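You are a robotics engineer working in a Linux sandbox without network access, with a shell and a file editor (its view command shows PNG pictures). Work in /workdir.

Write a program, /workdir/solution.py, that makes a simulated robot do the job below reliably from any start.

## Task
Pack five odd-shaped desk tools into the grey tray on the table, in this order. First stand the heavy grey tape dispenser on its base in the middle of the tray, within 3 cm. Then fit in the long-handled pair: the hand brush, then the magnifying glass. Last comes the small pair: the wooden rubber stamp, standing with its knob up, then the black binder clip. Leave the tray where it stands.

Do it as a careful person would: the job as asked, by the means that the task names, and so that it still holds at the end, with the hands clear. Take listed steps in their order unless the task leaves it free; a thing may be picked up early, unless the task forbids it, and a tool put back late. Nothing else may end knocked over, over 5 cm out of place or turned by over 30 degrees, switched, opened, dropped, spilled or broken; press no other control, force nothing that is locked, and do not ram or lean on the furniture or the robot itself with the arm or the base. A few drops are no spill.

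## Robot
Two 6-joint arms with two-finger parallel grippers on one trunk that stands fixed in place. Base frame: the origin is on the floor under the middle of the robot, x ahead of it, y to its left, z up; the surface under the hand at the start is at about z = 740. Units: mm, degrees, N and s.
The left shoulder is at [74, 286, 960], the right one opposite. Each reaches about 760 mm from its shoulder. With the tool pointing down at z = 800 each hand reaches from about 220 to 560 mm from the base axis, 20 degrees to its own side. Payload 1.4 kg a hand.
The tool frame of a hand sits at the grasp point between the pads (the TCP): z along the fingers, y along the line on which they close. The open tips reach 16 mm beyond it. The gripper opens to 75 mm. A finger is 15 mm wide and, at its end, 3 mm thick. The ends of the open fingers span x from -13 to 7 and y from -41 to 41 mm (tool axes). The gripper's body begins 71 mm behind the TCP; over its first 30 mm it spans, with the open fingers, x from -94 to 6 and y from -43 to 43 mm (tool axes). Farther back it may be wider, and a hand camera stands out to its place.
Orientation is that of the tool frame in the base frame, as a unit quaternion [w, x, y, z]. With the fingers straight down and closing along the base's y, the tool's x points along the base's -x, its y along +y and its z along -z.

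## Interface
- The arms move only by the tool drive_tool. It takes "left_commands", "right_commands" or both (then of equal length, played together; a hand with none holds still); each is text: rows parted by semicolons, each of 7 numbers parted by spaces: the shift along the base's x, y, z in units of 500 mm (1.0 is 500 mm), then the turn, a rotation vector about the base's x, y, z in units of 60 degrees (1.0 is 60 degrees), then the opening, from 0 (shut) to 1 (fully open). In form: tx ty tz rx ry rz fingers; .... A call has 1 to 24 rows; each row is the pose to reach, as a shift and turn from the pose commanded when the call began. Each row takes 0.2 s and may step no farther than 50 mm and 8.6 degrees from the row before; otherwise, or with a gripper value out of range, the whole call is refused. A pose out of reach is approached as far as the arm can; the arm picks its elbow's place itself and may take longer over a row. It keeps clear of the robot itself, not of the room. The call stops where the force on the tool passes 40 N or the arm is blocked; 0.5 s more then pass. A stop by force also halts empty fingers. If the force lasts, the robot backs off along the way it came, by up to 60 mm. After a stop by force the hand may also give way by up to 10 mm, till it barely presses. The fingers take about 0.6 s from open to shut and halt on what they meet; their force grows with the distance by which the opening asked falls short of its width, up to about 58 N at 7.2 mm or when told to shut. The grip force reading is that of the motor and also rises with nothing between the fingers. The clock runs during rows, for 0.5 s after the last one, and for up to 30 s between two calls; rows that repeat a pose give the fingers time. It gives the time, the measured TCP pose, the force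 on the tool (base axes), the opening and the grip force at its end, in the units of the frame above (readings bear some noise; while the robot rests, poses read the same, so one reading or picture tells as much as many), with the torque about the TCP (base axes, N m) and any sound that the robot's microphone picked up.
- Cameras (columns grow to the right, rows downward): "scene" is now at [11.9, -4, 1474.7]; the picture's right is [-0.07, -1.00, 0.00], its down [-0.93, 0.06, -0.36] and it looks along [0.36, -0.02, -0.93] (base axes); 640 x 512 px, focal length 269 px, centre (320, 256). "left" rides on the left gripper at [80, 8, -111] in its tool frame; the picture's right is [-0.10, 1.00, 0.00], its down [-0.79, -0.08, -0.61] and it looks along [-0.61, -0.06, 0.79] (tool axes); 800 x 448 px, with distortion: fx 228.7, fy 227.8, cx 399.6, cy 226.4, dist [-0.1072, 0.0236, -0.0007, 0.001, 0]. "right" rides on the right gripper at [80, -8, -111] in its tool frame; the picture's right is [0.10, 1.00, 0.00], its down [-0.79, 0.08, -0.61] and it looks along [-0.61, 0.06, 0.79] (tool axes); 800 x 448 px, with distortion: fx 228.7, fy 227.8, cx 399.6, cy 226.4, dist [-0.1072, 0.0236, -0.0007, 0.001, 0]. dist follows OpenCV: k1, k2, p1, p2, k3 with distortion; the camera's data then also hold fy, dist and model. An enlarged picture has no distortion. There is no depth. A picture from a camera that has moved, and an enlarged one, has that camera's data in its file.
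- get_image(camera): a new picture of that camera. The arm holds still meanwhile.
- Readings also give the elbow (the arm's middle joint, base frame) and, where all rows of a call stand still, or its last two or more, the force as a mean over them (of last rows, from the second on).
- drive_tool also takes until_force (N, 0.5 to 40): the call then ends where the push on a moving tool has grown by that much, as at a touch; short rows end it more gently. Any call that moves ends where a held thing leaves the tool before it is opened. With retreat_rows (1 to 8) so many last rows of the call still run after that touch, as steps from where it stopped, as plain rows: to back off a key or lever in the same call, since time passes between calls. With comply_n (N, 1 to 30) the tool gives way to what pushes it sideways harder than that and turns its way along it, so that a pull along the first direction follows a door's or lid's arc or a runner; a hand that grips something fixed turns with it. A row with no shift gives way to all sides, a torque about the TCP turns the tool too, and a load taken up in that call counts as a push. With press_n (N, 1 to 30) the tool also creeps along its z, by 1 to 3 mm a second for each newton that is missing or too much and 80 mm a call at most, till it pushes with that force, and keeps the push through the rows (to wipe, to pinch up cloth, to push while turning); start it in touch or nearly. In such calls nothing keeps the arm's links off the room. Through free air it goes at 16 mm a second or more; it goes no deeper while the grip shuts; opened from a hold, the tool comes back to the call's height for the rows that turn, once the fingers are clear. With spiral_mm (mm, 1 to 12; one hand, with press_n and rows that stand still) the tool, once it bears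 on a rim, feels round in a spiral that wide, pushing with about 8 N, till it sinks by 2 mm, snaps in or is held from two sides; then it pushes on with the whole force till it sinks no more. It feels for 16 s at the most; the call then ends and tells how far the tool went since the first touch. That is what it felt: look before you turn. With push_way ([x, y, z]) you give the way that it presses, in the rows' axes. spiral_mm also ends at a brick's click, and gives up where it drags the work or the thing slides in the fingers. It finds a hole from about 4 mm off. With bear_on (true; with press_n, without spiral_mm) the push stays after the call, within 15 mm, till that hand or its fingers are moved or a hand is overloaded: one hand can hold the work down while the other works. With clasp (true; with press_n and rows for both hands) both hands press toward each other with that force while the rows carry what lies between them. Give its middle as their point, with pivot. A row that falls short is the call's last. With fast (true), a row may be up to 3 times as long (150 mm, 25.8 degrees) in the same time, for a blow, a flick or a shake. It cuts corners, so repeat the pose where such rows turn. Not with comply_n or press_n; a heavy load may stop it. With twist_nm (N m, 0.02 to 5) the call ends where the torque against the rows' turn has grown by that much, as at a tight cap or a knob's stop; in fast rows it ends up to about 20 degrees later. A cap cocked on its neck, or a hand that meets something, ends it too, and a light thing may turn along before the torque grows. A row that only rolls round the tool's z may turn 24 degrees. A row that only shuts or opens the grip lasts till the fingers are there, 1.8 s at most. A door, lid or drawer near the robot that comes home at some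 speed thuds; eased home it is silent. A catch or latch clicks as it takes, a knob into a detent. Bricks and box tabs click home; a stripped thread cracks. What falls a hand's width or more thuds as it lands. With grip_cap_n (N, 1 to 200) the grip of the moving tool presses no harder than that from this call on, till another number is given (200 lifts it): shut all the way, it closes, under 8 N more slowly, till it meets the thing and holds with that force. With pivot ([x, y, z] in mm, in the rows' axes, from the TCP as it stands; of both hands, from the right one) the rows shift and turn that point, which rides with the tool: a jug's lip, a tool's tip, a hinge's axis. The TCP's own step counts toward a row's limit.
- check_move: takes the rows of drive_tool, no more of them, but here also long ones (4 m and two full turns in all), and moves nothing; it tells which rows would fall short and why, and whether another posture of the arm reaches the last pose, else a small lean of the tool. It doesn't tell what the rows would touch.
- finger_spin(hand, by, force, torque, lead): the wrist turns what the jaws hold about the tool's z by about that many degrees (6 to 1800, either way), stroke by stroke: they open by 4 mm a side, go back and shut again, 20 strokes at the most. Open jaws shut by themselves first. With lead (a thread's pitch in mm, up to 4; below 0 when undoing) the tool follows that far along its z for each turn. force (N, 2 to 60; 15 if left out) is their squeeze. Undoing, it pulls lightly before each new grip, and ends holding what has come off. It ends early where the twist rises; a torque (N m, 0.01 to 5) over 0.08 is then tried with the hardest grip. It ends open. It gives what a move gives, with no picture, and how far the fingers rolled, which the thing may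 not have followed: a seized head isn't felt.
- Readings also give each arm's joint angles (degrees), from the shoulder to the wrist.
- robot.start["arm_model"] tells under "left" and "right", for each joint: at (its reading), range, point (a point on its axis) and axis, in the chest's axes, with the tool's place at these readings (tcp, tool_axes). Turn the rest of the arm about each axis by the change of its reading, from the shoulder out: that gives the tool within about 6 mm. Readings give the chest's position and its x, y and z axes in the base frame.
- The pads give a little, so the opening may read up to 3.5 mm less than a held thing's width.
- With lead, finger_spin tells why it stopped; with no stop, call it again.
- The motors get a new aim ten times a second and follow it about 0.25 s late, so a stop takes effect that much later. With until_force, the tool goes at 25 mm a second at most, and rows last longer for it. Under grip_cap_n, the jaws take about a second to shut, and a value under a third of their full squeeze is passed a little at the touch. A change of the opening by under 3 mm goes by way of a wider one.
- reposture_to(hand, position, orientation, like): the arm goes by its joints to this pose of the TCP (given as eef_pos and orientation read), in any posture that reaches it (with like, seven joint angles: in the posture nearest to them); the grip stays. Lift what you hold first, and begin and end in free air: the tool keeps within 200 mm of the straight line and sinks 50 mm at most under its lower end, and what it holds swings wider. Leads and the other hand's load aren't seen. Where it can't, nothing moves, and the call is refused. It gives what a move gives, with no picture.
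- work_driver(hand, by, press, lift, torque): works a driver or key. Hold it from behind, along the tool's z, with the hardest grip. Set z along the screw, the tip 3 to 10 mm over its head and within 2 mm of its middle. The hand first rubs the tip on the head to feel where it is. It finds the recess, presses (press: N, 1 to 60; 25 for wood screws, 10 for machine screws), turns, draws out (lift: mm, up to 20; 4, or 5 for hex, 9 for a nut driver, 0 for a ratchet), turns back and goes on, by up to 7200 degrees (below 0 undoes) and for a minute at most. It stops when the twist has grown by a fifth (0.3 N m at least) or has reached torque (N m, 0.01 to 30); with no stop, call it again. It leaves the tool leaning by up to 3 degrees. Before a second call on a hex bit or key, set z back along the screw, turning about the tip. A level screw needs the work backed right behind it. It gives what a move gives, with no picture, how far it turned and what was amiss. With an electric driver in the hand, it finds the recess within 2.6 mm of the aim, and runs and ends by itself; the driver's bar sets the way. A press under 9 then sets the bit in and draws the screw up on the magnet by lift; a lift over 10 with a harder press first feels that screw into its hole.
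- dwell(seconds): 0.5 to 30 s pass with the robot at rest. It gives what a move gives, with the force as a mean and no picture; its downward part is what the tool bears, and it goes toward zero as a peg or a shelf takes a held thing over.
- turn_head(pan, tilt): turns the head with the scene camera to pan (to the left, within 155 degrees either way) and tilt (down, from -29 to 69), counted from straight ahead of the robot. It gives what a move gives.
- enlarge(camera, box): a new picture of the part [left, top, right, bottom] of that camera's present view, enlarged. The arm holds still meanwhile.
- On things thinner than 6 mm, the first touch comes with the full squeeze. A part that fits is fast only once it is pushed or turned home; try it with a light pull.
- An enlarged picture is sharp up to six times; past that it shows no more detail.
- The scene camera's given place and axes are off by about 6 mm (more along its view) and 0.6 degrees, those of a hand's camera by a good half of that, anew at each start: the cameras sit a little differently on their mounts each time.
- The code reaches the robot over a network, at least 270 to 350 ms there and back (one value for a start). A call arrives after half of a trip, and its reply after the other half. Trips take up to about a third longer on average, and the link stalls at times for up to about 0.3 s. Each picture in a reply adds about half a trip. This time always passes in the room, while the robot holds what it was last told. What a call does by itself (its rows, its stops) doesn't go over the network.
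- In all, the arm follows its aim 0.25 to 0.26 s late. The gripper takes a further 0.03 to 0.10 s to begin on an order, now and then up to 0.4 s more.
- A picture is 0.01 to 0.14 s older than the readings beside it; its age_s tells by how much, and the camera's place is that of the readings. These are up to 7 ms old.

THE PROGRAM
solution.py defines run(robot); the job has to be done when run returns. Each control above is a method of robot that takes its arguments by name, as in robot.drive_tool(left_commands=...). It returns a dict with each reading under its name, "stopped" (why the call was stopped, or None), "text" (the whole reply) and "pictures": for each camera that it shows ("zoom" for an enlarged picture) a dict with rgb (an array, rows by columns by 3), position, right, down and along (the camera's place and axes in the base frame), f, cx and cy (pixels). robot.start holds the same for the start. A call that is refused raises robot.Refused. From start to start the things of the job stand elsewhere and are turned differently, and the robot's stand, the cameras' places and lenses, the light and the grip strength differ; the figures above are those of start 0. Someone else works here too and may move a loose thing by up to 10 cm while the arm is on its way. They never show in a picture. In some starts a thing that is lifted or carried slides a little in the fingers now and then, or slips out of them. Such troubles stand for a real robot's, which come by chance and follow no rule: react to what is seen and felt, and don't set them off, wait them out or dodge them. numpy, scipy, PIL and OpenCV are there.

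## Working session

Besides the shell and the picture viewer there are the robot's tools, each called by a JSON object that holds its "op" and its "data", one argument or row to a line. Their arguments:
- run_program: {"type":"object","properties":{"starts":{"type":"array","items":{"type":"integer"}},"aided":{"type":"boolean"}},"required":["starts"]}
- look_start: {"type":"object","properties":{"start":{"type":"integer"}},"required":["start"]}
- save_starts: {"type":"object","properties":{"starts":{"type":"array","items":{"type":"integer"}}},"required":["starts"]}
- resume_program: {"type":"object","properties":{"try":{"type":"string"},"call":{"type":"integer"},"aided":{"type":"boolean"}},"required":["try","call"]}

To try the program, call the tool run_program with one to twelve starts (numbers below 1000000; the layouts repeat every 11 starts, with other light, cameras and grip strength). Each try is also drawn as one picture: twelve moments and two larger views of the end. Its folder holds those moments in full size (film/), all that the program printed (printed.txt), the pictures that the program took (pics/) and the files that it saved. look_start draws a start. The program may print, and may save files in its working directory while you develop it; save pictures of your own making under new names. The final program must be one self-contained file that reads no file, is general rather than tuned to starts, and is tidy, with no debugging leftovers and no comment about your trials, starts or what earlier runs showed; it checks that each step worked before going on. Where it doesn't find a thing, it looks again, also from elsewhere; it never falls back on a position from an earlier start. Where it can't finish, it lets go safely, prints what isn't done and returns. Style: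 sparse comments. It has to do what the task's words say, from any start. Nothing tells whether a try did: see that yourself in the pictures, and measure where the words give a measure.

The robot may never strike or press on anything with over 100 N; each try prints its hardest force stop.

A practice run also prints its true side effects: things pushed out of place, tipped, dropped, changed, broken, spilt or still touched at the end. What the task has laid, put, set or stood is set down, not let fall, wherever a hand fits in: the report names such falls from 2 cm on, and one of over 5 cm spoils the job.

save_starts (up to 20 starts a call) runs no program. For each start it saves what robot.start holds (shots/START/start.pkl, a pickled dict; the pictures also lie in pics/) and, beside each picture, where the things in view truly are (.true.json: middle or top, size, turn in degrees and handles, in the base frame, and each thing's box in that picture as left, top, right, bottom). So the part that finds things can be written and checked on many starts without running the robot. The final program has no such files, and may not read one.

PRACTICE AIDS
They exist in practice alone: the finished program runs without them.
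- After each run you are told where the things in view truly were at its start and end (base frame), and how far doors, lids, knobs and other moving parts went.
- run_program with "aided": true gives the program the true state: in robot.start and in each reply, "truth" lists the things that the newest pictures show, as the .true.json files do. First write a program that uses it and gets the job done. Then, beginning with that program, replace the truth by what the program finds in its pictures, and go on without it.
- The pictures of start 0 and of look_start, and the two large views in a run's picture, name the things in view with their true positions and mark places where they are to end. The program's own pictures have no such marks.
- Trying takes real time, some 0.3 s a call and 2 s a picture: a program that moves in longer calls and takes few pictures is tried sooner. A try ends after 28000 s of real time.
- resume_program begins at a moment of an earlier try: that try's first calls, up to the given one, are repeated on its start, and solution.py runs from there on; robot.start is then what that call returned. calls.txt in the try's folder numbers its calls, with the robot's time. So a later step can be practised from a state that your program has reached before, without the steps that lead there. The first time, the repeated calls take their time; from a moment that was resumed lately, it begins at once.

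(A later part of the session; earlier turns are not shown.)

```bash
cd /workdir; cat src/50_arm.py src/60_world.py
```

```text
# ---------------------------------------------------------------- the arms

OPEN = 75.0
HOVER = 100.0
DOWN = frame(turn=(0, 180, 0))
FRICTION = np.array([0.2, 0.65, 0.38, 0.3, 0.3, 0.26])  # degrees by which each joint trails its aim
ERRORS = np.array([0.3, 0.7, 0.3, 2.3, 1.1, 2.2, 9, 9, 5])  # how far the joints' zeros and the arm's place may be off
SCATTER = np.array([1.6, 1.6, 1.4, 0.5, 0.5, 0.35])  # of the hand's pose as a picture gives it


class Trouble(Exception):
    """A step didn't work; the hand has to clear away and the table be looked at again."""


class Chain:
    """An arm's kinematics, for stacks of poses."""

    def __init__(self, model, chest):
        live = [j for j, axis in enumerate(model["axis"]) if np.any(axis)]
        self.axes = unit(np.array(model["axis"], float)[live] @ chest[:3, :3].T)
        self.points = apply(chest, np.array(model["point"])[live])
        self.at = np.array(model["at"])[live]
        self.limits = np.array(model["range"], float)[live].T
        self.easy = self.limits.copy()
        self.easy[0, 2], self.easy[1, 3] = 30, 77  # the elbow stays bent, the wrist off its stop
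        tool = frame(model["tcp"])
        tool[:3, :3] = np.transpose(model["tool_axes"])
        self.tool = chest @ tool

    def bearing(self, poses):
        return heading(poses[..., :3, 3] - self.points[0])

    def forward(self, angles):
        motion, axes, points = np.tile(np.eye(4), (len(angles), 1, 1)), [], []
        for axis, point, turn in zip(self.axes, self.points, (angles - self.at).T):
            axes.append(motion[:, :3, :3] @ axis)
            points.append(motion[:, :3, :3] @ point + motion[:, :3, 3])
            motion = motion @ about(point, turn=turn[:, None] * axis)
        poses, axes, points = motion @ self.tool, np.stack(axes, 1), np.stack(points, 1)
        return poses, np.concatenate([np.radians(np.cross(axes, poses[:, None, :3, 3] - points)), axes], 2)

    def solve(self, poses, low, high):
        """Joint angles within limits for each pose, and by how much they miss it. Out of reach, the tool leans."""
        angles = np.tile([0.0, 30, 90, 60, 90, 0], (len(poses), 1))
        angles[:, 0] = self.at[0] + self.axes[0, 2] * (self.bearing(poses) - self.bearing(self.tool))
        for _ in range(12):
            now, jacobian = self.forward(angles)
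            miss = apart(poses, now)
            for _ in range(3):
                normal = jacobian @ np.swapaxes(jacobian, 1, 2) + 0.01 * np.eye(6)
                step = np.linalg.solve(normal, jacobian @ miss[..., None])[..., 0]
                stuck = (angles <= low) & (step < 0) | (angles >= high) & (step > 0)
                jacobian[stuck & (np.cumsum(stuck, 1) == 1)] = 0
            step /= np.maximum(np.abs(step).max(1, keepdims=True) / 35, 1)
            angles = np.clip(angles + step, low, high)
        return angles, np.linalg.norm(miss, axis=1)

    def slack(self, poses):
        """Degrees left to the nearest joint limit at each pose; negative where it is out of reach."""
        angles, miss = self.solve(poses, *self.easy)
        return np.where(miss < 1, np.abs(angles[:, None] - self.easy).min((1, 2)), -miss)

    def wrist(self, poses):
        """The frame of the wrist's motor, which sticks out away from the shoulder."""
        centre, along = apply(poses, [(-44, 0, -166)])[..., 0, :], poses[..., :3, 2]
        out = unit(np.cross(along, np.cross(centre - self.points[0], UP)))
        frames = poses.copy()
        frames[..., :3, :] = np.stack([out, np.cross(along, out), along, centre], -1)
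        return frames


class Arm:
    """One hand. pose is where the pictures say it is; read is where its motors say it is."""

    def __init__(self, robot, side):
        self.robot, self.side = robot, side
        start = robot.start
        chest = frame(start["chest position"])
        chest[:3, :3] = np.transpose(start["chest axes"])
        self.chain = Chain(start["arm_model"][side], chest)
        self.park = frame(self.chain.points[0] * (1, 1, 0) + (140, 220 if side == "left" else -220, TABLE + 220)) @ DOWN
        self.forget()
        self.opening = OPEN
        self.held = self.imprint = None  # a body in the tool's frame, and how it looked when it was taken
        self.source = None  # the pose at which it was taken
        self.way_out = 0.0  # the slope of the way it came in by
        self.note(start)
        self.mount = self.read_mount = inv(self.read) @ View.of(start["pictures"][side]).pose
        self.barred = []  # poses that the arm has turned out not to reach
        self.aim, self.lag, self.own_sag = self.angles, np.zeros(6), np.zeros(6)

    def note(self, reply):
        w, x, y, z = reply[self.side + "_orientation"]
        self.take(frame(reply[self.side + "_eef_pos"], Rotation.from_quat([x, y, z, w]).as_rotvec(degrees=True)))
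        self.width = reply[self.side + "_gripper_width"]

    def take(self, read):
        self.read, self.angles = read, self.chain.solve(read[None], *self.chain.limits)[0][0]

    @property
    def sag(self):
        """By how much the joints fall short of their aim beyond their friction."""
        return self.aim - self.angles - self.lag

    def forget(self):
        """Start over on the arm's errors: their estimate, its covariance and what they leave unexplained."""
        self.error, self.doubt, self.rest, self.puzzled = np.zeros(9), np.diag(ERRORS ** 2), np.zeros(6), False

    def puzzle(self, why):
        """A picture made no sense; after two in a row the estimate of the errors is in doubt too."""
        self.puzzled = not self.puzzled
        if not self.puzzled:
            self.forget()
        raise Trouble(why)

    def offset(self, poses, sign):
        """Poses with that part of the error added or taken off which doesn't lie in the joints."""
        return about(poses[..., :3, 3], sign * (self.error[6:] + self.rest[:3]), sign * self.rest[3:]) @ poses

    @property
    def pose(self):
        return self.offset(self.chain.forward((self.angles + self.error[:6])[None])[0][0], 1)

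    @property
    def slopes(self):
        """How the pose changes with each of the errors."""
        return np.c_[self.chain.forward(self.angles[None])[1][0].T, np.eye(6, 3)]

    @property
    def spread(self):
        return self.slopes @ self.doubt @ self.slopes.T

    def locate(self, pose):
        """Take this as the hand's pose, and learn from it about the errors; an outlier teaches little."""
        self.rest, self.puzzled = np.zeros(6), False
        surprise, weight = apart(pose, self.pose), inv(self.spread + np.diag(SCATTER ** 2))
        gain = self.doubt @ self.slopes.T @ weight / max(1, surprise @ weight @ surprise / 15)
        self.error, self.doubt = self.error + gain @ surprise, self.doubt - gain @ self.slopes @ self.doubt
        self.rest = apart(pose, self.pose)

    def readings(self, poses):
        """What the joints will read at these poses."""
        return self.chain.solve(self.offset(poses, -1), *self.chain.easy)[0] - self.error[:6]

    def slack(self, poses):
        slack = self.chain.slack(self.offset(poses, -1))
        for pose in self.barred:
            slack[alike(poses, pose, 35, 18)] = 0
        return slack

    def fits(self, pose):
        """Ask the robot whether the arm keeps clear of its body there, with some room to spare."""
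        path = self.way(self.pose, frame((70, 0, HOVER)) @ pose, 15)
        path = np.r_[path[np.linspace(0, len(path) - 1, 3).astype(int)], [frame((-12, 0, -10)) @ pose]]
        now, *path = self.chain.forward(np.vstack([self.aim, self.readings(path)]))[0]
        with suppress(self.robot.Refused):
            text = self.robot.check_move(**self.commands(now, path))["text"]
            if "robot's body" in text and "4 (" in text:
                log("barred", self.side, pose[:3, 3], text)  # DEV
                self.barred.append(pose)
                return False
        return True

    def miss(self, goal):
        return np.linalg.norm(apart(goal, self.pose).reshape(2, 3), axis=1) @ (1, 0.7)

    def parts(self, pose):
        jaw = frame((0, self.width / 2, 0))
        return [Body(FINGER, pose @ jaw), Body(FINGER, pose @ MIRROR @ jaw), Body(PALM, pose)]

    def picture(self, box=(0, 0, 800, 448)):
        """A view in the tool's frame, taken once the hand has come to rest."""
        for _ in range(4):
            view = View.of(self.robot.enlarge(camera=self.side, box=list(box))["pictures"]["zoom"])
            before = self.read
            self.take(view.pose @ inv(self.read_mount))
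            log("settled", self.read[:3, 3] - before[:3, 3], turn_of(self.read @ inv(before)))  # DEV
            if np.linalg.norm(apart(self.read, before)[:3]) < 4.5:
                break
            self.note(self.robot.dwell(seconds=1))
        return view.at(self.mount)

    def calibrate(self):
        """Find how the camera sits on the hand from where it sees the fingers."""
        view = self.picture((200, 112, 600, 336))
        *fingers, palm = self.parts(np.eye(4))
        state, share = align([view], fingers, view.eye, np.array([3.2, 2.2, 2.2, 0.2, 0.2, 0.2]), [palm])
        log("mount", self.side, state, share)  # DEV
        if share > 0.25:
            self.mount = inv(about(view.eye, state[:3], state[3:])) @ view.pose

    def way(self, start, goal, pace=40.0):
        """Poses from start to goal, turning the wrist through the middle of its range."""
        yaws = [self.chain.bearing(p) + wrap(heading(p[:3, 1]) - 90 - self.chain.bearing(p)) for p in (start, goal)]
        tilts = [frame(turn=-yaw * UP) @ frame(turn=turn_of(p)) for yaw, p in zip(yaws, (start, goal))]
        shift, tilt = goal[:3, 3] - start[:3, 3], turn_of(tilts[1] @ inv(tilts[0]))
        angle = abs(yaws[1] - yaws[0]) + np.linalg.norm(tilt)
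        count = int(max(np.linalg.norm(shift) / pace, angle / min(pace / 4, 7.5))) + 1
        share = np.arange(1, count + 1)[:, None] / count
        return frame(start[:3, 3] + share * shift, (yaws[0] + share * (yaws[1] - yaws[0])) * UP) @ frame(turn=share * tilt) @ tilts[0]

    def commands(self, start, poses):
        rows = [(*(p[:3, 3] - start[:3, 3]) / 500, *turn_of(p @ inv(start)) / 60, self.opening / OPEN) for p in poses]
        return {self.side + "_commands": "; ".join(" ".join(f"{value:.5f}" for value in row) for row in rows)}

    def send(self, aims):
        """Command these joint angles one after the other."""
        aims = np.vstack([self.aim, np.clip(aims, *self.chain.limits + [[1], [-1]])])
        poses = self.chain.forward(aims)[0]
        counts = np.maximum(np.linalg.norm(np.diff(poses[:, :3, 3], axis=0), axis=1) / 47,
                            np.linalg.norm(turn_of(poses[1:] @ inv(poses[:-1])), axis=1) / 8.2).astype(int) + 1
        aims = np.vstack([np.linspace(a, b, n + 1)[1:] for a, b, n in zip(aims, aims[1:], counts)])
        for part in np.array_split(aims, (len(aims) + 23) // 24):
            before, *poses = self.chain.forward(np.vstack([self.aim, part]))[0]
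            try:
                reply = self.robot.drive_tool(**self.commands(before, poses))
            except self.robot.Refused as refusal:
                raise Trouble(f"a move of the {self.side} hand was refused: {refusal}")
            self.note(reply)
            self.aim = part[-1]
            halt = reply["stopped"] or next((key for key in reply if "out of reach" in key), None)
            if halt:
                self.aim, self.lag = self.angles, np.zeros(6)
                self.barred.append(self.offset(self.chain.forward(aims[-1:] + self.error[:6])[0][0], 1))
            if self.held and self.width < 4:
                self.held = None
                raise Trouble(f"the {self.side} hand has lost what it held")
            if halt:
                raise Trouble(f"the {self.side} hand didn't finish its move ({halt})")

    def move(self, *goals, pace=40.0):
        """Go through these poses, each joint's aim leading by its friction and its present sag."""
        path = np.concatenate([self.way(a, b, pace) for a, b in zip([self.pose, *goals], goals)])
        sag, last, aims = self.sag, self.angles, []
        for angles in self.readings(path):
            moving = np.abs(angles - last) > 0.06
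            self.lag = np.where(moving, np.sign(angles - last) * FRICTION, self.lag)
            last = np.where(moving, angles, last)
            aims.append(angles + sag + self.lag)
        self.send(aims)
        log("move", self.side[0], goals[-1][:3, 3], "left", goals[-1][:3, 3] - self.pose[:3, 3], turn_of(goals[-1] @ inv(self.pose)), "sag", self.sag)  # DEV

    def reach(self, goal, within, tries=3, pace=15.0):
        """Move, then work off what is missing, unless something is in the way. Gives the miss."""
        miss = self.miss(goal)
        for _ in range(tries):
            if miss < within:
                break
            self.move(goal, pace=pace)
            before, miss = miss, self.miss(goal)
            if miss > max(0.7 * before, 6):
                break
        return miss

    def relax(self):
        """Stop pushing and carrying, so that the hand doesn't spring when it comes free."""
        self.lag = np.zeros(6)
        self.send(np.linspace(self.aim, self.angles + self.own_sag, 4)[1:])

    def jaws(self, opening):
        self.opening = float(np.clip(opening, 0, OPEN))
        self.send([self.aim] * 3)


# ---------------------------------------------------------------- what is where

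FLOOR = 4.0  # of the tray, over the table
INSIDE = np.array([166.0, 121.0])
DRIFT = np.array([6, 6, 5, 1.8, 1.8, 1.4])  # how far a hand may be from where it is thought to be after a long move
SLIDE = np.array([5, 0.5, 5, 1, 6, 1])  # how a thing may shift and turn between the pads


class World:
    """Where the tray and the tools are, in a frame in which the tray stands level on the table."""

    def __init__(self, robot):
        self.robot = robot
        self.tools = make_tools()
        self.tray = self.tray_share = self.crate = self.head = None
        self.fix = np.eye(4)

    def bodies(self, without=None):
        return [self.tray] + [tool.body for tool in self.tools if tool.body and tool is not without]

    def margin(self, points):
        """How far points are inside the tray's walls."""
        return (INSIDE - np.abs(apply(inv(self.tray.pose), points)[..., :2])).min(-1)

    def contains(self, body):
        return self.margin(apply(body.pose, body.shape.cloud[::20])).min() > -6

    def ground(self, points):
        return TABLE + FLOOR * (self.margin(points) > -4)

    def turn_head(self, pan, tilt):
        self.robot.turn_head(pan=pan, tilt=tilt)
        self.head = View.of(self.robot.get_image(camera="scene")["pictures"]["scene"])

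    def picture(self, points, least=53):
        """An enlarged scene view that holds these points."""
        pixels = self.head.at(self.head.pose @ self.fix).project(points)[0]
        low, high = pixels.min(0), pixels.max(0)
        half = np.array([1, 0.8]) * min(max(least, *(high - low) / (2, 1.6)), 160)
        centre = np.clip((low + high) / 2, half, self.head.size - half)
        reply = self.robot.enlarge(camera="scene", box=[int(round(v)) for v in (*(centre - half), *(centre + half))])
        view = View.of(reply["pictures"]["zoom"])
        return view.at(view.pose @ self.fix)

    def overview(self):
        (near, right), (far, left) = AREA
        return [self.picture(np.array([(near, side, TABLE), (far, 0, TABLE + 165), (near, 0, TABLE)]))
                for side in (left, right)]

    def find_tray(self):
        """Find the tray, and from its size and slant the scene camera's error; then the clear box."""
        views = self.overview()
        loose = np.array([5, 5, 6, 0.5, 0.5, 2])
        for span in (12, 180):
            found = [settle(views, body, sigma=loose) for body in candidates(views, TRAY, np.eye(4), np.arange(-span, span + 1, 3))]
            share, tray = max(((support(views, [body])[0], body) for body in found), key=lambda f: f[0])
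            if share > 0.25:
                break
        log("tray", share)  # DEV
        if share < 0.22:
            return None
        self.tray, self.tray_share = Body(TRAY, frame((*tray.pose[:2, 3], TABLE), heading(tray.pose[:3, 0]) * UP)), share
        motion = self.tray.pose @ inv(tray.pose)
        self.fix = self.fix @ inv(views[0].pose) @ motion @ views[0].pose
        views = [view.at(motion @ view.pose) for view in views]
        found = [settle(views, body) for body in candidates(views, CRATE, np.eye(4), np.arange(0, 180, 3), AREA + (120, 0))]
        share, crate = max(((support(views, [body])[0], body) for body in found), key=lambda f: f[0])
        self.crate = crate if share > 0.17 else None
        log("crate", share, crate.pose[:3, 3], heading(crate.pose[:3, 0]))  # DEV
        return views

    def follow_tray(self, views):
        """If the tray no longer shows where it stood, find it again; what lies in it has gone with it."""
        others = self.bodies()[1:]
        share = support(views, [self.tray], others)[0]
        log("tray", share)  # DEV
        if share > 0.8 * self.tray_share:
            return
        yaws = heading(self.tray.pose[:3, 0]) + np.arange(-30, 31, 3)
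        found = [self.tray] + candidates(views, TRAY, np.eye(4), yaws, around(self.tray))
        found = [settle(views, body, others, ON_TABLE * (1, 1, 0, 0, 0, 0.5)) for body in found]
        best, tray = max(((support(views, [body], others)[0], body) for body in found), key=lambda f: f[0])
        log("tray again", best, tray.distance(self.tray))  # DEV
        if best > max(1.15 * share, 0.22):
            for tool in self.tools:
                if tool.body and tool.set_down and self.contains(tool.body):
                    tool.body = tool.set_down = tool.body.moved(tray.pose @ inv(self.tray.pose))
            self.tray = tray
        self.tray_share = max(best, share)

    def merit(self, tool, views, body, others):
        """How well the views bear out that this body is the tool."""
        merit = support(views, [body], others, 2 * body.shape.radius)[0] + 0.3 * tint(views, body, others)
        return merit + 0.12 * self.contains(body) * bool(tool.set_down)

    def ranked(self, tool, views, bodies, others):
        """The bodies fitted to the views, each with its merit, the best first."""
        found = []
        for body in bodies:
            body = settle(views, body, others)
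            missed = sum(body.distance(mirage) < 20 for mirage in tool.mirages)
            found.append((self.merit(tool, views, body, others) - 0.12 * missed, body))
        return sorted(found, key=lambda f: -f[0])

    def search(self, tool, views, rests, area):
        found = [body for rest in rests for body in candidates(views, tool.shape, rest, tool.yaws, area, 8)]
        found = [body.moved(frame((self.ground(body.middle) - TABLE) * UP)) for body in found]
        solid = self.bodies(tool)[1:]
        return [body for body in found if not any(other.holds(body.middle) for other in solid)]

    def unmoved(self, tool, views):
        """Whether the views still show a tool where it was, or can't show that place at all."""
        others = self.bodies(tool)
        body = settle(views, tool.body, others, widths=(2.5, 1.2))
        share, length = support(views, [body], others)
        colour, hidden = tint(views, body, others), length < 0.45 * support(views, [body])[1]
        log("unmoved", tool.name, share, colour, hidden, body.distance(tool.body), check(self, tool))  # DEV
        if hidden:
            return bool(tool.set_down)
        if share + 0.3 * colour < tool.sure * (0.55 if tool.set_down else 0.8) or body.distance(tool.body) > 6:
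            return False
        tool.body = body
        return True

    def find(self, tool, views, hand=()):
        """Look for a tool near where it was, then everywhere, then lying in other ways. Tells whether it is sure."""
        others = self.bodies(tool) + list(hand)
        best = (tool.sure, tool.set_down) if tool.set_down else (0.75 * tool.sure, None)
        stages = [(tool.rests[:1], AREA), (tool.rests[1:], AREA)]
        if tool.body:
            stages.insert(0, (tool.rests, around(tool.body)))
        for rests, area in stages:
            found = self.ranked(tool, views, self.search(tool, views, rests, area), others)
            rivals = [body for merit, body in found if merit > max(found[0][0] - 0.12, 0.45 * tool.sure)]
            if hand:
                best = max([best] + found[:1], key=lambda f: f[0])
            for _ in range(0 if hand else 3):
                if rivals:
                    here = [body for body in rivals if np.linalg.norm(body.middle - rivals[0].middle) < 60]
                    rivals = [body for body in rivals if body not in here]
                    zoom = self.picture(np.vstack([apply(body.pose, body.shape.corners) for body in here]))
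                    best = max(best, self.ranked(tool, [zoom], here, others)[0], key=lambda f: f[0])
            if best[0] > tool.sure:
                break
        tool.body = best[1]
        log("find", tool.name, best[0], check(self, tool))  # DEV
        return best[0] > tool.sure

    def survey(self, views=None):
        """Bring the places of all tools up to date. Gives those that it isn't sure of."""
        if not views:
            views = self.overview()
            self.follow_tray(views)
        moved = [tool for tool in self.tools if not (tool.body and self.unmoved(tool, views))]
        return [tool for tool in moved if not self.find(tool, views)]

    def feel(self, arm, view):
        """Follow the held tool if it no longer looks as it did when it was taken."""
        mark, fingers, pivot = Body(arm.imprint, arm.held.pose), arm.parts(np.eye(4)), np.zeros(3)
        share, length = support([view], [mark], fingers)
        state, better = align([view], [mark], pivot, SLIDE, fingers)
        log("held", share, length, state, better)  # DEV
        if better > max(share + 0.08, 0.4) and length > 60:
            arm.held = arm.held.moved(about(pivot, state[:3], state[3:]))

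    def strayed(self, tool, view, hand):
        """The best merit of the tool away from where it is thought to be."""
        found = self.search(tool, [view], [tool.rest_like(tool.body.pose)], around(tool.body))
        found = self.ranked(tool, [view], found, self.bodies(tool) + hand)
        return max([0] + [merit for merit, body in found if np.linalg.norm(body.middle - tool.body.middle) > 20])

    def observe(self, arm, rough, target=None):
        """Take a picture from the hand; from it, correct the hand's pose and the places of things near it.
        The target is the tool that it goes for. Gives the view and the parts of the hand."""
        view = arm.picture()
        if arm.held:
            self.feel(arm, view)
        pose = arm.pose
        view, pivot = view.at(pose @ view.pose), pose[:3, 3]
        parts = arm.parts(pose) + ([arm.held.moved(pose)] if arm.held else [])
        elsewhere = self.strayed(target, view, parts) if target else 0

        tools = [tool for tool in self.tools if tool.body]
        sigma = np.sqrt(np.square(DRIFT * rough) + np.diag(arm.spread))
        own = [np.zeros(6)] + [np.array([1, 1, 0.1, 0.1, 0.1, 1]) * (3 if tool is target else 1.5) for tool in tools]
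        state = align([view], self.bodies(), pivot, sigma, parts)[0]
        state, bodies = refine([view], self.bodies(), pivot, sigma, parts, (2.5, 1.6, 1.2), state, own)
        motion = inv(about(pivot, state[:3], state[3:]))
        view, parts = view.at(motion @ view.pose), [part.moved(motion) for part in parts]
        share = support([view], bodies, parts)[0]
        marks = [support([view], [body], parts + [b for b in bodies if b is not body]) for body in bodies[1:]]
        log("observe", arm.side, state, share, *(f"{t.name[:2]}:{m[0]:.2f}/{m[1]:.0f}" for t, m in zip(tools, marks) if m[1]))  # DEV
        sketch(view, bodies + parts)  # DEV

        if target:
            k = tools.index(target)
            merit = self.merit(target, [view], bodies[k + 1], self.bodies(target) + parts)
            log("target", merit, elsewhere)  # DEV
            if marks[k][0] < 0.2 or elsewhere > merit + 0.15:
                target.mirages.append(target.body)
                arm.puzzle(f"the {target.name} isn't where it was")
        if share < 0.18:
            arm.puzzle(f"the {arm.side} hand's camera doesn't show what was expected")
        arm.locate(motion @ pose)
        log("error", arm.error, arm.rest)  # DEV
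        for tool, body, (share, length) in zip(tools, bodies[1:], marks):
            if share > 0.22 and length > tool.shape.radius * 3:
                tool.body = body
        return view, parts
```

```bash
cd /workdir; cat src/70_plan.py src/80_job.py
```

```text
# ---------------------------------------------------------------- planning

HEIGHTS = np.array([0, 14, 32, 54, 77, HOVER])
JAW_POINTS = np.vstack([sieved(FINGER.berth, 8), FINGER.edge[FINGER.edge[:, 2] > -20][::2]])
PALM_POINTS = sieved(np.vstack([PALM.cloud, HAND_CAMERA.cloud]), 15)
PALM_POINTS = PALM_POINTS[PALM_POINTS[:, 2] > -170]
WRIST_POINTS = sieved(WRIST.cloud[WRIST.cloud[:, 2] > -5], 12)
Plan = namedtuple("Plan", "cost pose opening tilt")


class Room:
    """Distance from the things on the table, on a grid."""

    ORIGIN, CELL, SIZE, FAR = np.array([100.0, -700.0, TABLE]), np.array([2.0, 2.0, 4.0]), (380, 700, 50), 28

    def __init__(self, world, without=None):
        self.world = world
        solid = np.zeros(self.SIZE, bool)
        for body in world.bodies(without):
            points = apply(body.pose, body.shape.berth)
            solid[self.cells(points[points[:, 2] > TABLE + 5])] = True
        solid = np.logical_or.accumulate(solid[..., ::-1], 2)[..., ::-1].copy()
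        if world.crate:
            middles = self.ORIGIN + self.CELL * (np.moveaxis(np.indices((*self.SIZE[:2], 1)), 0, -1) + 0.5)
            x, y, _ = np.moveaxis(np.abs(apply(inv(world.crate.pose), middles)), -1, 0)
            levels, (z, length, width) = np.arange(self.SIZE[2]) * self.CELL[2], np.transpose(CRATE_BULK)
            solid |= (x < np.interp(levels, z, length, right=0)) & (y < np.interp(levels, z, width))
        flat = np.array([np.uint16((2 * np.minimum(cv2.distanceTransform(np.uint8(~layer), cv2.DIST_L2, 5), self.FAR / 2)) ** 2)
                         for layer in np.moveaxis(solid, 2, 0)])
        near = flat.copy()
        for k in range(1, self.FAR // 4):
            np.minimum(near[k:], flat[:-k] + (4 * k) ** 2, out=near[k:])
            np.minimum(near[:-k], flat[k:] + (4 * k) ** 2, out=near[:-k])
        self.squares = np.moveaxis(near, 0, 2)

    def cells(self, points):
        index = np.clip((points - self.ORIGIN) / self.CELL, 0, np.subtract(self.SIZE, 1)).astype(int)
        return index[..., 0], index[..., 1], index[..., 2]

    def gap(self, poses, points):
        stack = poses.reshape(-1, 4, 4)
        least = [self.squares[self.cells(apply(stack[i:i + 200], points))].min(1) for i in range(0, len(stack) + 1, 200)]
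        return np.sqrt(np.concatenate(least).astype(float)).reshape(poses.shape[:-2])

    def hand_gap(self, arm, poses, openings):
        jaw = frame(np.multiply.outer(openings, (0, 0.5, 0)))
        return np.minimum.reduce([self.gap(poses @ jaw, JAW_POINTS), self.gap(poses @ MIRROR @ jaw, JAW_POINTS),
                                  self.gap(poses, PALM_POINTS), self.gap(arm.chain.wrist(poses), WRIST_POINTS)])

    def height(self, arm, poses, openings):
        """Of the hand's lowest corner over the table or the tray's floor."""
        jaw = frame(np.multiply.outer(openings, (0, 0.5, 0)))
        corners = [apply(poses @ jaw, FINGER.corners), apply(poses @ MIRROR @ jaw, FINGER.corners),
                   apply(poses, HAND_CAMERA.corners) - 8 * UP, apply(arm.chain.wrist(poses), WRIST.corners) - 15 * UP]
        return np.concatenate(corners, -2)[..., 2].min(-1) - self.world.ground(poses[..., :3, 3])


def raised(poses, height, tilt=0.0):
    """The poses on the way in from above; with tilt, the way slopes sideways to pass under something."""
    axis = unit(np.cross(poses[..., :3, 1], UP)) * tilt
    return about(poses[..., :3, 3], height * frame(turn=axis)[..., :3, 2], axis * min(height / 30, 1)) @ poses


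def leanable(poses):
    return (slant(-poses[:, :3, 2]) < 62) & (np.abs(poses[:, 2, 1]) < 0.42)


def rate(arm, room, poses, widths, costs, tilts=(0,), leeway=0.0, most_lift=6.0, batch=150):
    """For tool poses at which to take or leave something: plans for those in reach that have room.
    The cheapest are tried first, till the rest can't come within leeway of the best."""
    wrist = np.abs(wrap(heading(poses[:, :3, 1]) - 90 - arm.chain.bearing(poses)))
    costs = costs + (slant(-poses[:, :3, 2]) / 22) ** 2
    index = np.flatnonzero(leanable(poses) & np.isfinite(costs) & (wrist < 130) & (widths < OPEN - 8))
    index = index[np.argsort(costs[index])]
    plans, best, checked = {}, np.inf, 0
    for first in range(0, len(index), batch):
        part = index[first:first + batch]
        if costs[part[0]] > best + leeway or checked > (900 if plans else 3000):
            break
        slack = arm.slack(poses[part])
        part, slack = part[slack > 3], slack[slack > 3]
        checked += len(part)
        for tilt in tilts if len(part) else ():
            least = np.minimum(slack, arm.slack(raised(poses[part], HOVER, tilt)) + 1)
            price = costs[part] + abs(tilt) / 12 + np.where(least > 3, 6 * np.exp(-np.abs(least) / 6), np.inf)
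            for spare, risk in ((13, 0), (9, 0.3), (6, 1), (4, 2.5)):
                keep = price + risk < np.minimum([plans[k].cost if k in plans else np.inf for k in part], best + leeway)
                if not keep.any():
                    break
                chosen = part[keep]
                openings = np.minimum(widths[chosen] + 2 * spare, OPEN)
                lift = np.maximum(1 - room.height(arm, poses[chosen], openings), 0)
                ends = frame(lift[:, None] * UP) @ poses[chosen]
                gap = room.hand_gap(arm, np.array([raised(ends, h, tilt) for h in HEIGHTS]), openings).min(0)
                total = price[keep] + risk + (lift / 2.5) ** 2 + 12 * np.exp(-gap / 4.5)
                for k in np.flatnonzero((gap > 0) & (lift < most_lift)):
                    if chosen[k] not in plans or total[k] < plans[chosen[k]].cost:
                        plans[chosen[k]] = Plan(total[k], ends[k], openings[k], tilt)
                        best = min(best, total[k])
    return dict(sorted(plans.items(), key=lambda item: item[1].cost))


def slots(world, room, tool, rest):
    """Poses in the tray for a tool that lies as rest, and their costs."""
    if tool is world.tools[0]:
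        # Lengthwise and a little off the middle, to leave the brush a lane on its own side.
        brush = world.tools[1].body
        side = np.sign(apply(inv(world.tray.pose), brush.middle)[1]) if brush else 1
        poses = world.tray.pose @ np.array([frame((x, -side * y, FLOOR), (0, 0, flip - side * yaw))
                                            for x, y, yaw in ((11, 12, 12), (11, 12, 40), (3, 16, 90)) for flip in (0, 180)])
        return poses, np.repeat([0, 3, 4], 2) + 12 * np.exp(-room.gap(poses, tool.points) / 4)
    outline = sieved(apply(rest, tool.shape.cloud) * (1, 1, 0), 6) + 2 * UP
    grid = np.stack(np.meshgrid(np.arange(-150, 151, 3), np.arange(-108, 109, 3), [FLOOR]), -1).reshape(-1, 3)
    patch = np.floor(grid[:, :2] / 45 + 0.5) @ (1, 100)
    hull = outline[ConvexHull(outline[:, :2]).vertices]
    poses, costs = [], []
    for yaw in range(0, 360, 5 if tool.shape.radius > 90 else 15):
        flat = apply(frame(turn=yaw * UP), hull)[:, :2]
        gap = np.minimum(INSIDE - (grid[:, :2] + flat.max(0)), INSIDE - (4, 0) + (grid[:, :2] + flat.min(0))).min(1)
        keep = np.flatnonzero(gap > 1)
        if len(keep):
            tried = world.tray.pose @ frame(grid[keep], yaw * UP)
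            gap = np.minimum(gap[keep], room.gap(tried, outline))
            for label in np.unique(patch[keep]):
                best = np.argmax(np.where(patch[keep] == label, gap, -1))
                if gap[best] > 1:
                    poses.append(tried[best] @ rest)
                    costs.append(12 * np.exp(-gap[best] / 6))
    poses, costs = np.array(poses).reshape(-1, 4, 4), np.array(costs)
    if len(poses):
        middles = apply(poses, tool.shape.middle[None])[:, 0]
        costs += 1.5 * np.any([body.hides(world.head.eye, middles - 4 * UP) for body in world.bodies(tool)], 0)
    order = np.argsort(costs)[:200]
    return poses[order], costs[order]


def spots(world, room, tool, rest):
    """Poses on the table where a tool may wait, and their costs: the places where tools were found."""
    homes = [other.home for other in world.tools if other.home is not None] + [tool.body.middle]
    poses = np.array([frame((*home[:2], TABLE), yaw * UP) @ rest for home in homes for yaw in range(0, 360, 15)])
    gap = room.gap(poses, tool.points)
    ends = apply(inv(world.tray.pose) @ poses, tool.points)[..., 0]
    keep = (gap > 4) & (ends.min(1) > -95 - tool.shape.radius / 2) & (ends.max(1) < 190) & (world.margin(poses[:, :3, 3]) < 0)
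    facing = 4 * (1 + poses[:, 0, 2]) * tool.upright  # a fallen one is easiest to raise with its top toward the robot
    return poses[keep], (12 * np.exp(-gap / 10) + facing)[keep]


def twist(arm, poses, others):
    """The cost of turning the wrist between two stacks of poses."""
    turns = [wrap(heading(p[..., :3, 1]) - 90 - arm.chain.bearing(p)) for p in (poses, others)]
    return np.abs(turns[0] - turns[1]) / 150


def plan_transfer(arms, room, tool, places, place_costs):
    """The arm, the grasp, its width and the index of the place that cost least together."""
    options = []
    for arm in arms if len(places) else ():
        costs = np.where(leanable(places[0] @ tool.grips), tool.costs, np.inf)
        grasps = rate(arm, room, tool.body.pose @ tool.grips, tool.widths, costs, (0, -8, 8, -15, 15), 6)
        grips = list(grasps)[:50]
        if grips:
            starts = np.array([grasps[g].pose for g in grips])
            poses = places[:, None] @ inv(tool.body.pose) @ starts
            costs = np.add.outer(place_costs, [grasps[g].cost for g in grips]) + twist(arm, poses, starts)
            ends = rate(arm, room, poses.reshape(-1, 4, 4), np.tile(tool.widths[grips], len(places)), costs.ravel())
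            for k in list(ends)[:1]:
                place, grip = divmod(k, len(grips))
                options.append((ends[k].cost, arm, grasps[grips[grip]], tool.widths[grips[grip]], place))
                log("option", arm.side, describe(grasps[grips[grip]]), describe(ends[k]))  # DEV
    return min(options, key=lambda option: option[0])[1:] if options else None


def plan_checked(arms, room, tool, places, place_costs):
    """The best plan at whose ends the arm keeps clear of the robot."""
    for _ in range(8):
        plan = plan_transfer(arms, room, tool, places, place_costs)
        if not plan:
            break
        arm, grasp, _, place = plan
        if arm.fits(grasp.pose) and arm.fits(places[place] @ inv(tool.body.pose) @ grasp.pose):
            return plan
    return None


def crowding(arms, room, later, places):
    """The cost of each place for coming near the one that suits a later tool best."""
    if not later.body or later.set_down:
        return 0.0
    wanted, costs = slots(room.world, room, later, later.rest_like(later.body.pose))
    plan = plan_transfer(arms, Room(room.world, later), later, wanted, costs)
    return 6 * np.exp(-np.square((places - wanted[plan[-1]])[:, :2, 3] / 75).sum(1)) if plan else 0.0


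def route(arm, room, goal):
    """Poses to pass on the way to goal: straight if there is room, else higher up or nearer the robot."""
    start, options = arm.pose, []
    for back, up in ((0, 0), (0, 30), (40, 30), (0, 70), (60, 70), (110, 70)):
        stops = [frame((-back, 0, up)) @ pose for pose in (start, goal)] * bool(up) + [goal]
        path = np.concatenate([arm.way(a, b, 15) for a, b in zip([start] + stops, stops)])
        gap = room.hand_gap(arm, path, np.full(len(path), arm.width if arm.held else max(arm.opening, arm.width)))
        if arm.held:
            gap = np.minimum(gap, room.gap(path @ arm.held.pose, sieved(arm.held.shape.cloud, 8)))
        overreach = min(max(-arm.slack(path).min(), 0), 30)
        options.append((min(gap.min() - min(gap[0], gap[-1], 16), 0) - overreach / 2 - (up + back) / 60, stops))
        if options[-1][0] > -1.5:
            break
    log("route", [round(o[0], 1) for o in options])  # DEV
    return max(options, key=lambda option: option[0])[1]


# ---------------------------------------------------------------- the job

class Job:
    def __init__(self, robot):
        self.world = World(robot)
        self.arms = [Arm(robot, side) for side in ("left", "right")]

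    def prepare(self):
        world = self.world
        self.clear_away()
        for pan, tilt in ((0, 60), (8, 52), (-8, 66)):
            world.turn_head(pan, tilt)
            views = world.find_tray()
            if views:
                break
        else:
            return False
        world.survey(views)
        for arm in self.arms:
            arm.calibrate()
            with suppress(Trouble):
                world.observe(arm, 1.0)
        return True

    def look_around(self, tool):
        """Look for a tool with the hands' cameras, from beside the tray and from over it."""
        for out, arm in itertools.product((340, 60), self.arms):
            goal = frame((330, np.sign(arm.park[1, 3]) * out, TABLE + 190)) @ DOWN
            before = tool.body
            with suppress(Trouble):
                arm.move(*route(arm, Room(self.world), goal))
                view, parts = self.world.observe(arm, 1.3)
                if self.world.find(tool, [view], parts):
                    break
            tool.body = before or tool.body
            self.clear_away()
        self.clear_away()

    def in_place(self, tool):
        """Whether it lies in the tray as the job asks."""
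        if not (tool.body and self.world.contains(tool.body)):
            return False
        pose = inv(self.world.tray.pose) @ tool.body.pose
        if tool is self.world.tools[0] and np.linalg.norm(pose[:2, 3]) > 26:
            return False
        return slant(pose[:3, 2]) < 10 or not tool.upright

    def packed(self, tool):
        return bool(tool.set_down) and self.in_place(tool)

    def pick(self, arm, tool, grasp, width):
        hold = inv(tool.body.pose) @ grasp.pose
        arm.opening, arm.way_out = grasp.opening, grasp.tilt

        def above(height):
            return raised(tool.body.pose @ hold, height, grasp.tilt)

        arm.move(*route(arm, Room(self.world), above(HOVER)))
        self.world.observe(arm, 1.0, tool)
        clear = max(apply(tool.body.pose, tool.points)[:, 2].max() - grasp.pose[2, 3] + 28, 34)
        arm.reach(above(clear), 5, pace=25)
        arm.own_sag = arm.sag
        self.world.observe(arm, 0.4, tool)
        tool.distrust(hold)
        tool.mirages = []
        if tool.home is None and self.world.margin(tool.body.middle) < 0:
            tool.home = tool.body.middle
        for height, within in [(clear, 4)] + [(30, 4)] * bool(clear > 42) + [(12, 3.5), (0, 2.5)]:
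            if arm.reach(above(height), within, 3 if height else 2, pace=10) > 8:
                raise Trouble(f"the fingers don't get down round the {tool.name}")
        log("at grasp", (inv(above(0)) @ arm.pose)[:3, 3], turn_of(inv(above(0)) @ arm.pose))  # DEV
        held, lift = tool.body.moved(inv(arm.pose)), [above(30), above(HOVER)]
        arm.relax()
        arm.jaws(0)
        log("grip", arm.width, width)  # DEV
        if not width - 8 < arm.width < width + 8:
            arm.jaws(grasp.opening)
            raise Trouble(f"the fingers didn't close on the {tool.name} as they should")
        arm.held, arm.source = held.moved(frame((0, -apply(held.pose, hold[:3, 3])[1], 0))), arm.pose
        view = arm.picture()
        arm.imprint = Imprint(view, arm.held, arm.parts(np.eye(4)))
        sketch(view, [Body(arm.imprint, arm.held.pose)], "i")  # DEV
        tool.body = tool.set_down = None
        with suppress(Trouble):
            arm.move(*lift, pace=15)
            arm.reach(lift[-1], 8)
        arm.way_out = 0

    def touch_down(self, arm, goal, start, step):
        """Come down toward goal and past it till something bears the hand."""
        short = 0
        for height in np.arange(start - step, -18, -step):
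            aim = frame(height * UP) @ goal
            arm.move(aim, pace=10)
            before, short = short, arm.pose[2, 3] - aim[2, 3]
            if before > 1 and short > 3 + step / 2:
                break

    def place(self, arm, tool, slot, opening, fall):
        """Set the held tool down at slot; it is let go no higher than fall over it."""
        def above(height):
            return frame(height * UP) @ slot @ inv(arm.held.pose)

        for height, within in ((84, 4), (56, 4), (32, 4), (fall + 5, 3.5)):
            if arm.reach(above(height), within) > 10:
                raise Trouble(f"something is in the way of the {tool.name}")
            if height == 32:
                self.world.observe(arm, 0.4)
        self.touch_down(arm, above(0), fall + 5, 4)
        height = arm.pose[2, 3] - above(0)[2, 3]
        log("down", height, (inv(above(0)) @ arm.pose)[:3, 3])  # DEV
        if height > fall:
            raise Trouble(f"the {tool.name} doesn't get all the way down")
        arm.relax()
        shift = arm.pose[:2, 3] - above(0)[:2, 3]
        arm.held = None
        tool.body = Body(tool.shape, frame((*shift, 0)) @ slot)
        tool.set_down = tool.body if self.world.contains(tool.body) else None
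        before = arm.pose  # DEV
        arm.jaws(max(opening, arm.width + 8))
        log("sprang", arm.pose[:3, 3] - before[:3, 3], check(self.world, tool))  # DEV
        top = raised(arm.pose, HOVER)
        arm.move(raised(arm.pose, 25), pace=10)
        arm.move(top)
        self.world.observe(arm, 0.7)
        log("left", check(self.world, tool))  # DEV

    def deliver(self, arm, room, tool, places, costs, chosen):
        """Carry the held tool to the chosen place, or to another if that turns out not to do."""
        failures = 0
        for _ in range(8):
            try:
                arm.jaws(0)
                self.rise(arm)
                hover = raised(places[chosen] @ inv(arm.held.pose), HOVER)
                arm.move(*route(arm, room, hover), pace=25)
                arm.reach(hover, 8, 2)
                self.world.observe(arm, 1.0)
                favour = 2.0 * (np.arange(len(costs)) == chosen)
                ends = rate(arm, room, places @ inv(arm.held.pose), np.full(len(costs), arm.width), costs - favour, most_lift=12)
                if not ends:
                    break
                moved = Body(tool.shape, places[chosen])
                chosen = next(iter(ends))
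                log("end", chosen, describe(ends[chosen]), (inv(self.world.tray.pose) @ places[chosen])[:3, 3], heading(places[chosen][:3, 0]))  # DEV
                if arm.fits(ends[chosen].pose) and moved.distance(Body(tool.shape, places[chosen])) < 25:
                    lift = (ends[chosen].pose @ arm.held.pose - places[chosen])[2, 3]
                    return self.place(arm, tool, places[chosen], ends[chosen].opening, min(9 + lift + 4 * failures, 19))
            except Trouble as trouble:
                if not arm.held:
                    raise
                print(trouble)
                log("trouble", trouble)  # DEV
                failures += 1
                if failures == 4:
                    break
                costs = costs + 2 * failures * (np.linalg.norm(places[:, :2, 3] - places[chosen][:2, 3], axis=1) < 30)
        raise Trouble(f"no place was found for the {tool.name} as it is held")

    def transfer(self, tool):
        """Take a tool into the tray or, if no grip allows that, to a spot on the table where one may."""
        world, room = self.world, Room(self.world, tool)
        lying = tool.rest_like(tool.body.pose)
        rest = tool.rests[0] if tool.upright else lying
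        choices = slots(world, room, tool, rest), spots(world, room, tool, rest), spots(world, room, tool, lying)
        places, costs = map(list, zip(*choices))
        if tool is world.tools[-2]:
            costs[0] = costs[0] + crowding(self.arms, room, world.tools[-1], places[0])
        for stage in range(3):
            plan = plan_checked(self.arms, room, tool, places[stage], costs[stage])
            if plan:
                break
            if self.in_place(tool):
                tool.set_down = tool.body
                return
        else:
            raise Trouble(f"there is no way to take the {tool.name} and fit it in")
        arm, grasp, width, chosen = plan
        log("plan", tool.name, arm.side, describe(grasp), "table" * stage)  # DEV
        self.pick(arm, tool, grasp, width)
        if not arm.held:
            raise Trouble(f"the {tool.name} has slipped out")
        costs = np.concatenate([cost + 25 * k for k, cost in enumerate(costs)])
        self.deliver(arm, room, tool, np.concatenate(places), costs, chosen + sum(map(len, places[:stage])))

    def rise(self, arm):
        """Take the hand, and what it holds, up over the things on the table."""
        points = [apply(arm.pose, [(0, 0, 16)])] + ([apply(arm.pose @ arm.held.pose, arm.held.shape.corners)] if arm.held else [])
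        height = TABLE + HOVER - np.vstack(points)[:, 2].min()
        if height > 12:
            path = [raised(arm.pose, h, arm.way_out) for h in (min(30, height), height)]
            arm.move(*path, pace=15)
            arm.reach(path[-1], 10, 2)
        arm.way_out = 0

    def put_back(self, arm):
        """Set what the hand holds down where it came from or, failing that, where it is."""
        with suppress(Trouble):
            self.rise(arm)
            arm.move(*route(arm, Room(self.world), raised(arm.source, HOVER)), pace=25)
        if arm.held:
            height = apply(arm.pose @ arm.held.pose, arm.held.shape.corners)[:, 2].min() - TABLE
            with suppress(Trouble):
                self.touch_down(arm, raised(arm.pose, -height), height, 8)
        arm.held = None

    def clear_away(self):
        """Take both hands out of the way, empty."""
        for arm, _ in itertools.product(self.arms, range(4)):
            with suppress(Trouble):
                if arm.held:
                    self.put_back(arm)
                if arm.miss(arm.park) > 30:
                    if self.world.tray:
                        arm.relax()
                        if arm.opening == 0:
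                            arm.jaws(arm.width + 16)
                        self.rise(arm)
                    arm.move(*(route(arm, Room(self.world), arm.park) if self.world.tray else [arm.park]))

    def run(self):
        if not self.prepare():
            print("Not done: the tray wasn't found, so nothing is packed.")
            return
        tools, tries, doubtful = self.world.tools, Counter(), []
        while tool := next((tool for tool in tools if not self.packed(tool) and tries[tool] < 8), None):
            tries[tool] += 1
            before = tool.body
            try:
                if not tool.body or tool in doubtful and tries[tool] > 1:
                    tries[tool] += 1
                    self.look_around(tool)
                if not tool.body:
                    raise Trouble(f"the {tool.name} wasn't found")
                self.transfer(tool)
            except Trouble as trouble:
                print(trouble)
                log("trouble", trouble)  # DEV
            self.clear_away()
            tool.body = tool.body or before
            doubtful = self.world.survey()
            for tool in doubtful:
                if tool.set_down and tool.upright:
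                    self.look_around(tool)
        left = [tool.name for tool in tools if not self.packed(tool)]
        print("Not done: " + ", ".join(left) if left else "All five tools are packed.")


def run(robot):
    robot = Spy(robot)  # DEV
    Job(robot).run()
    robot.finish()  # DEV
```

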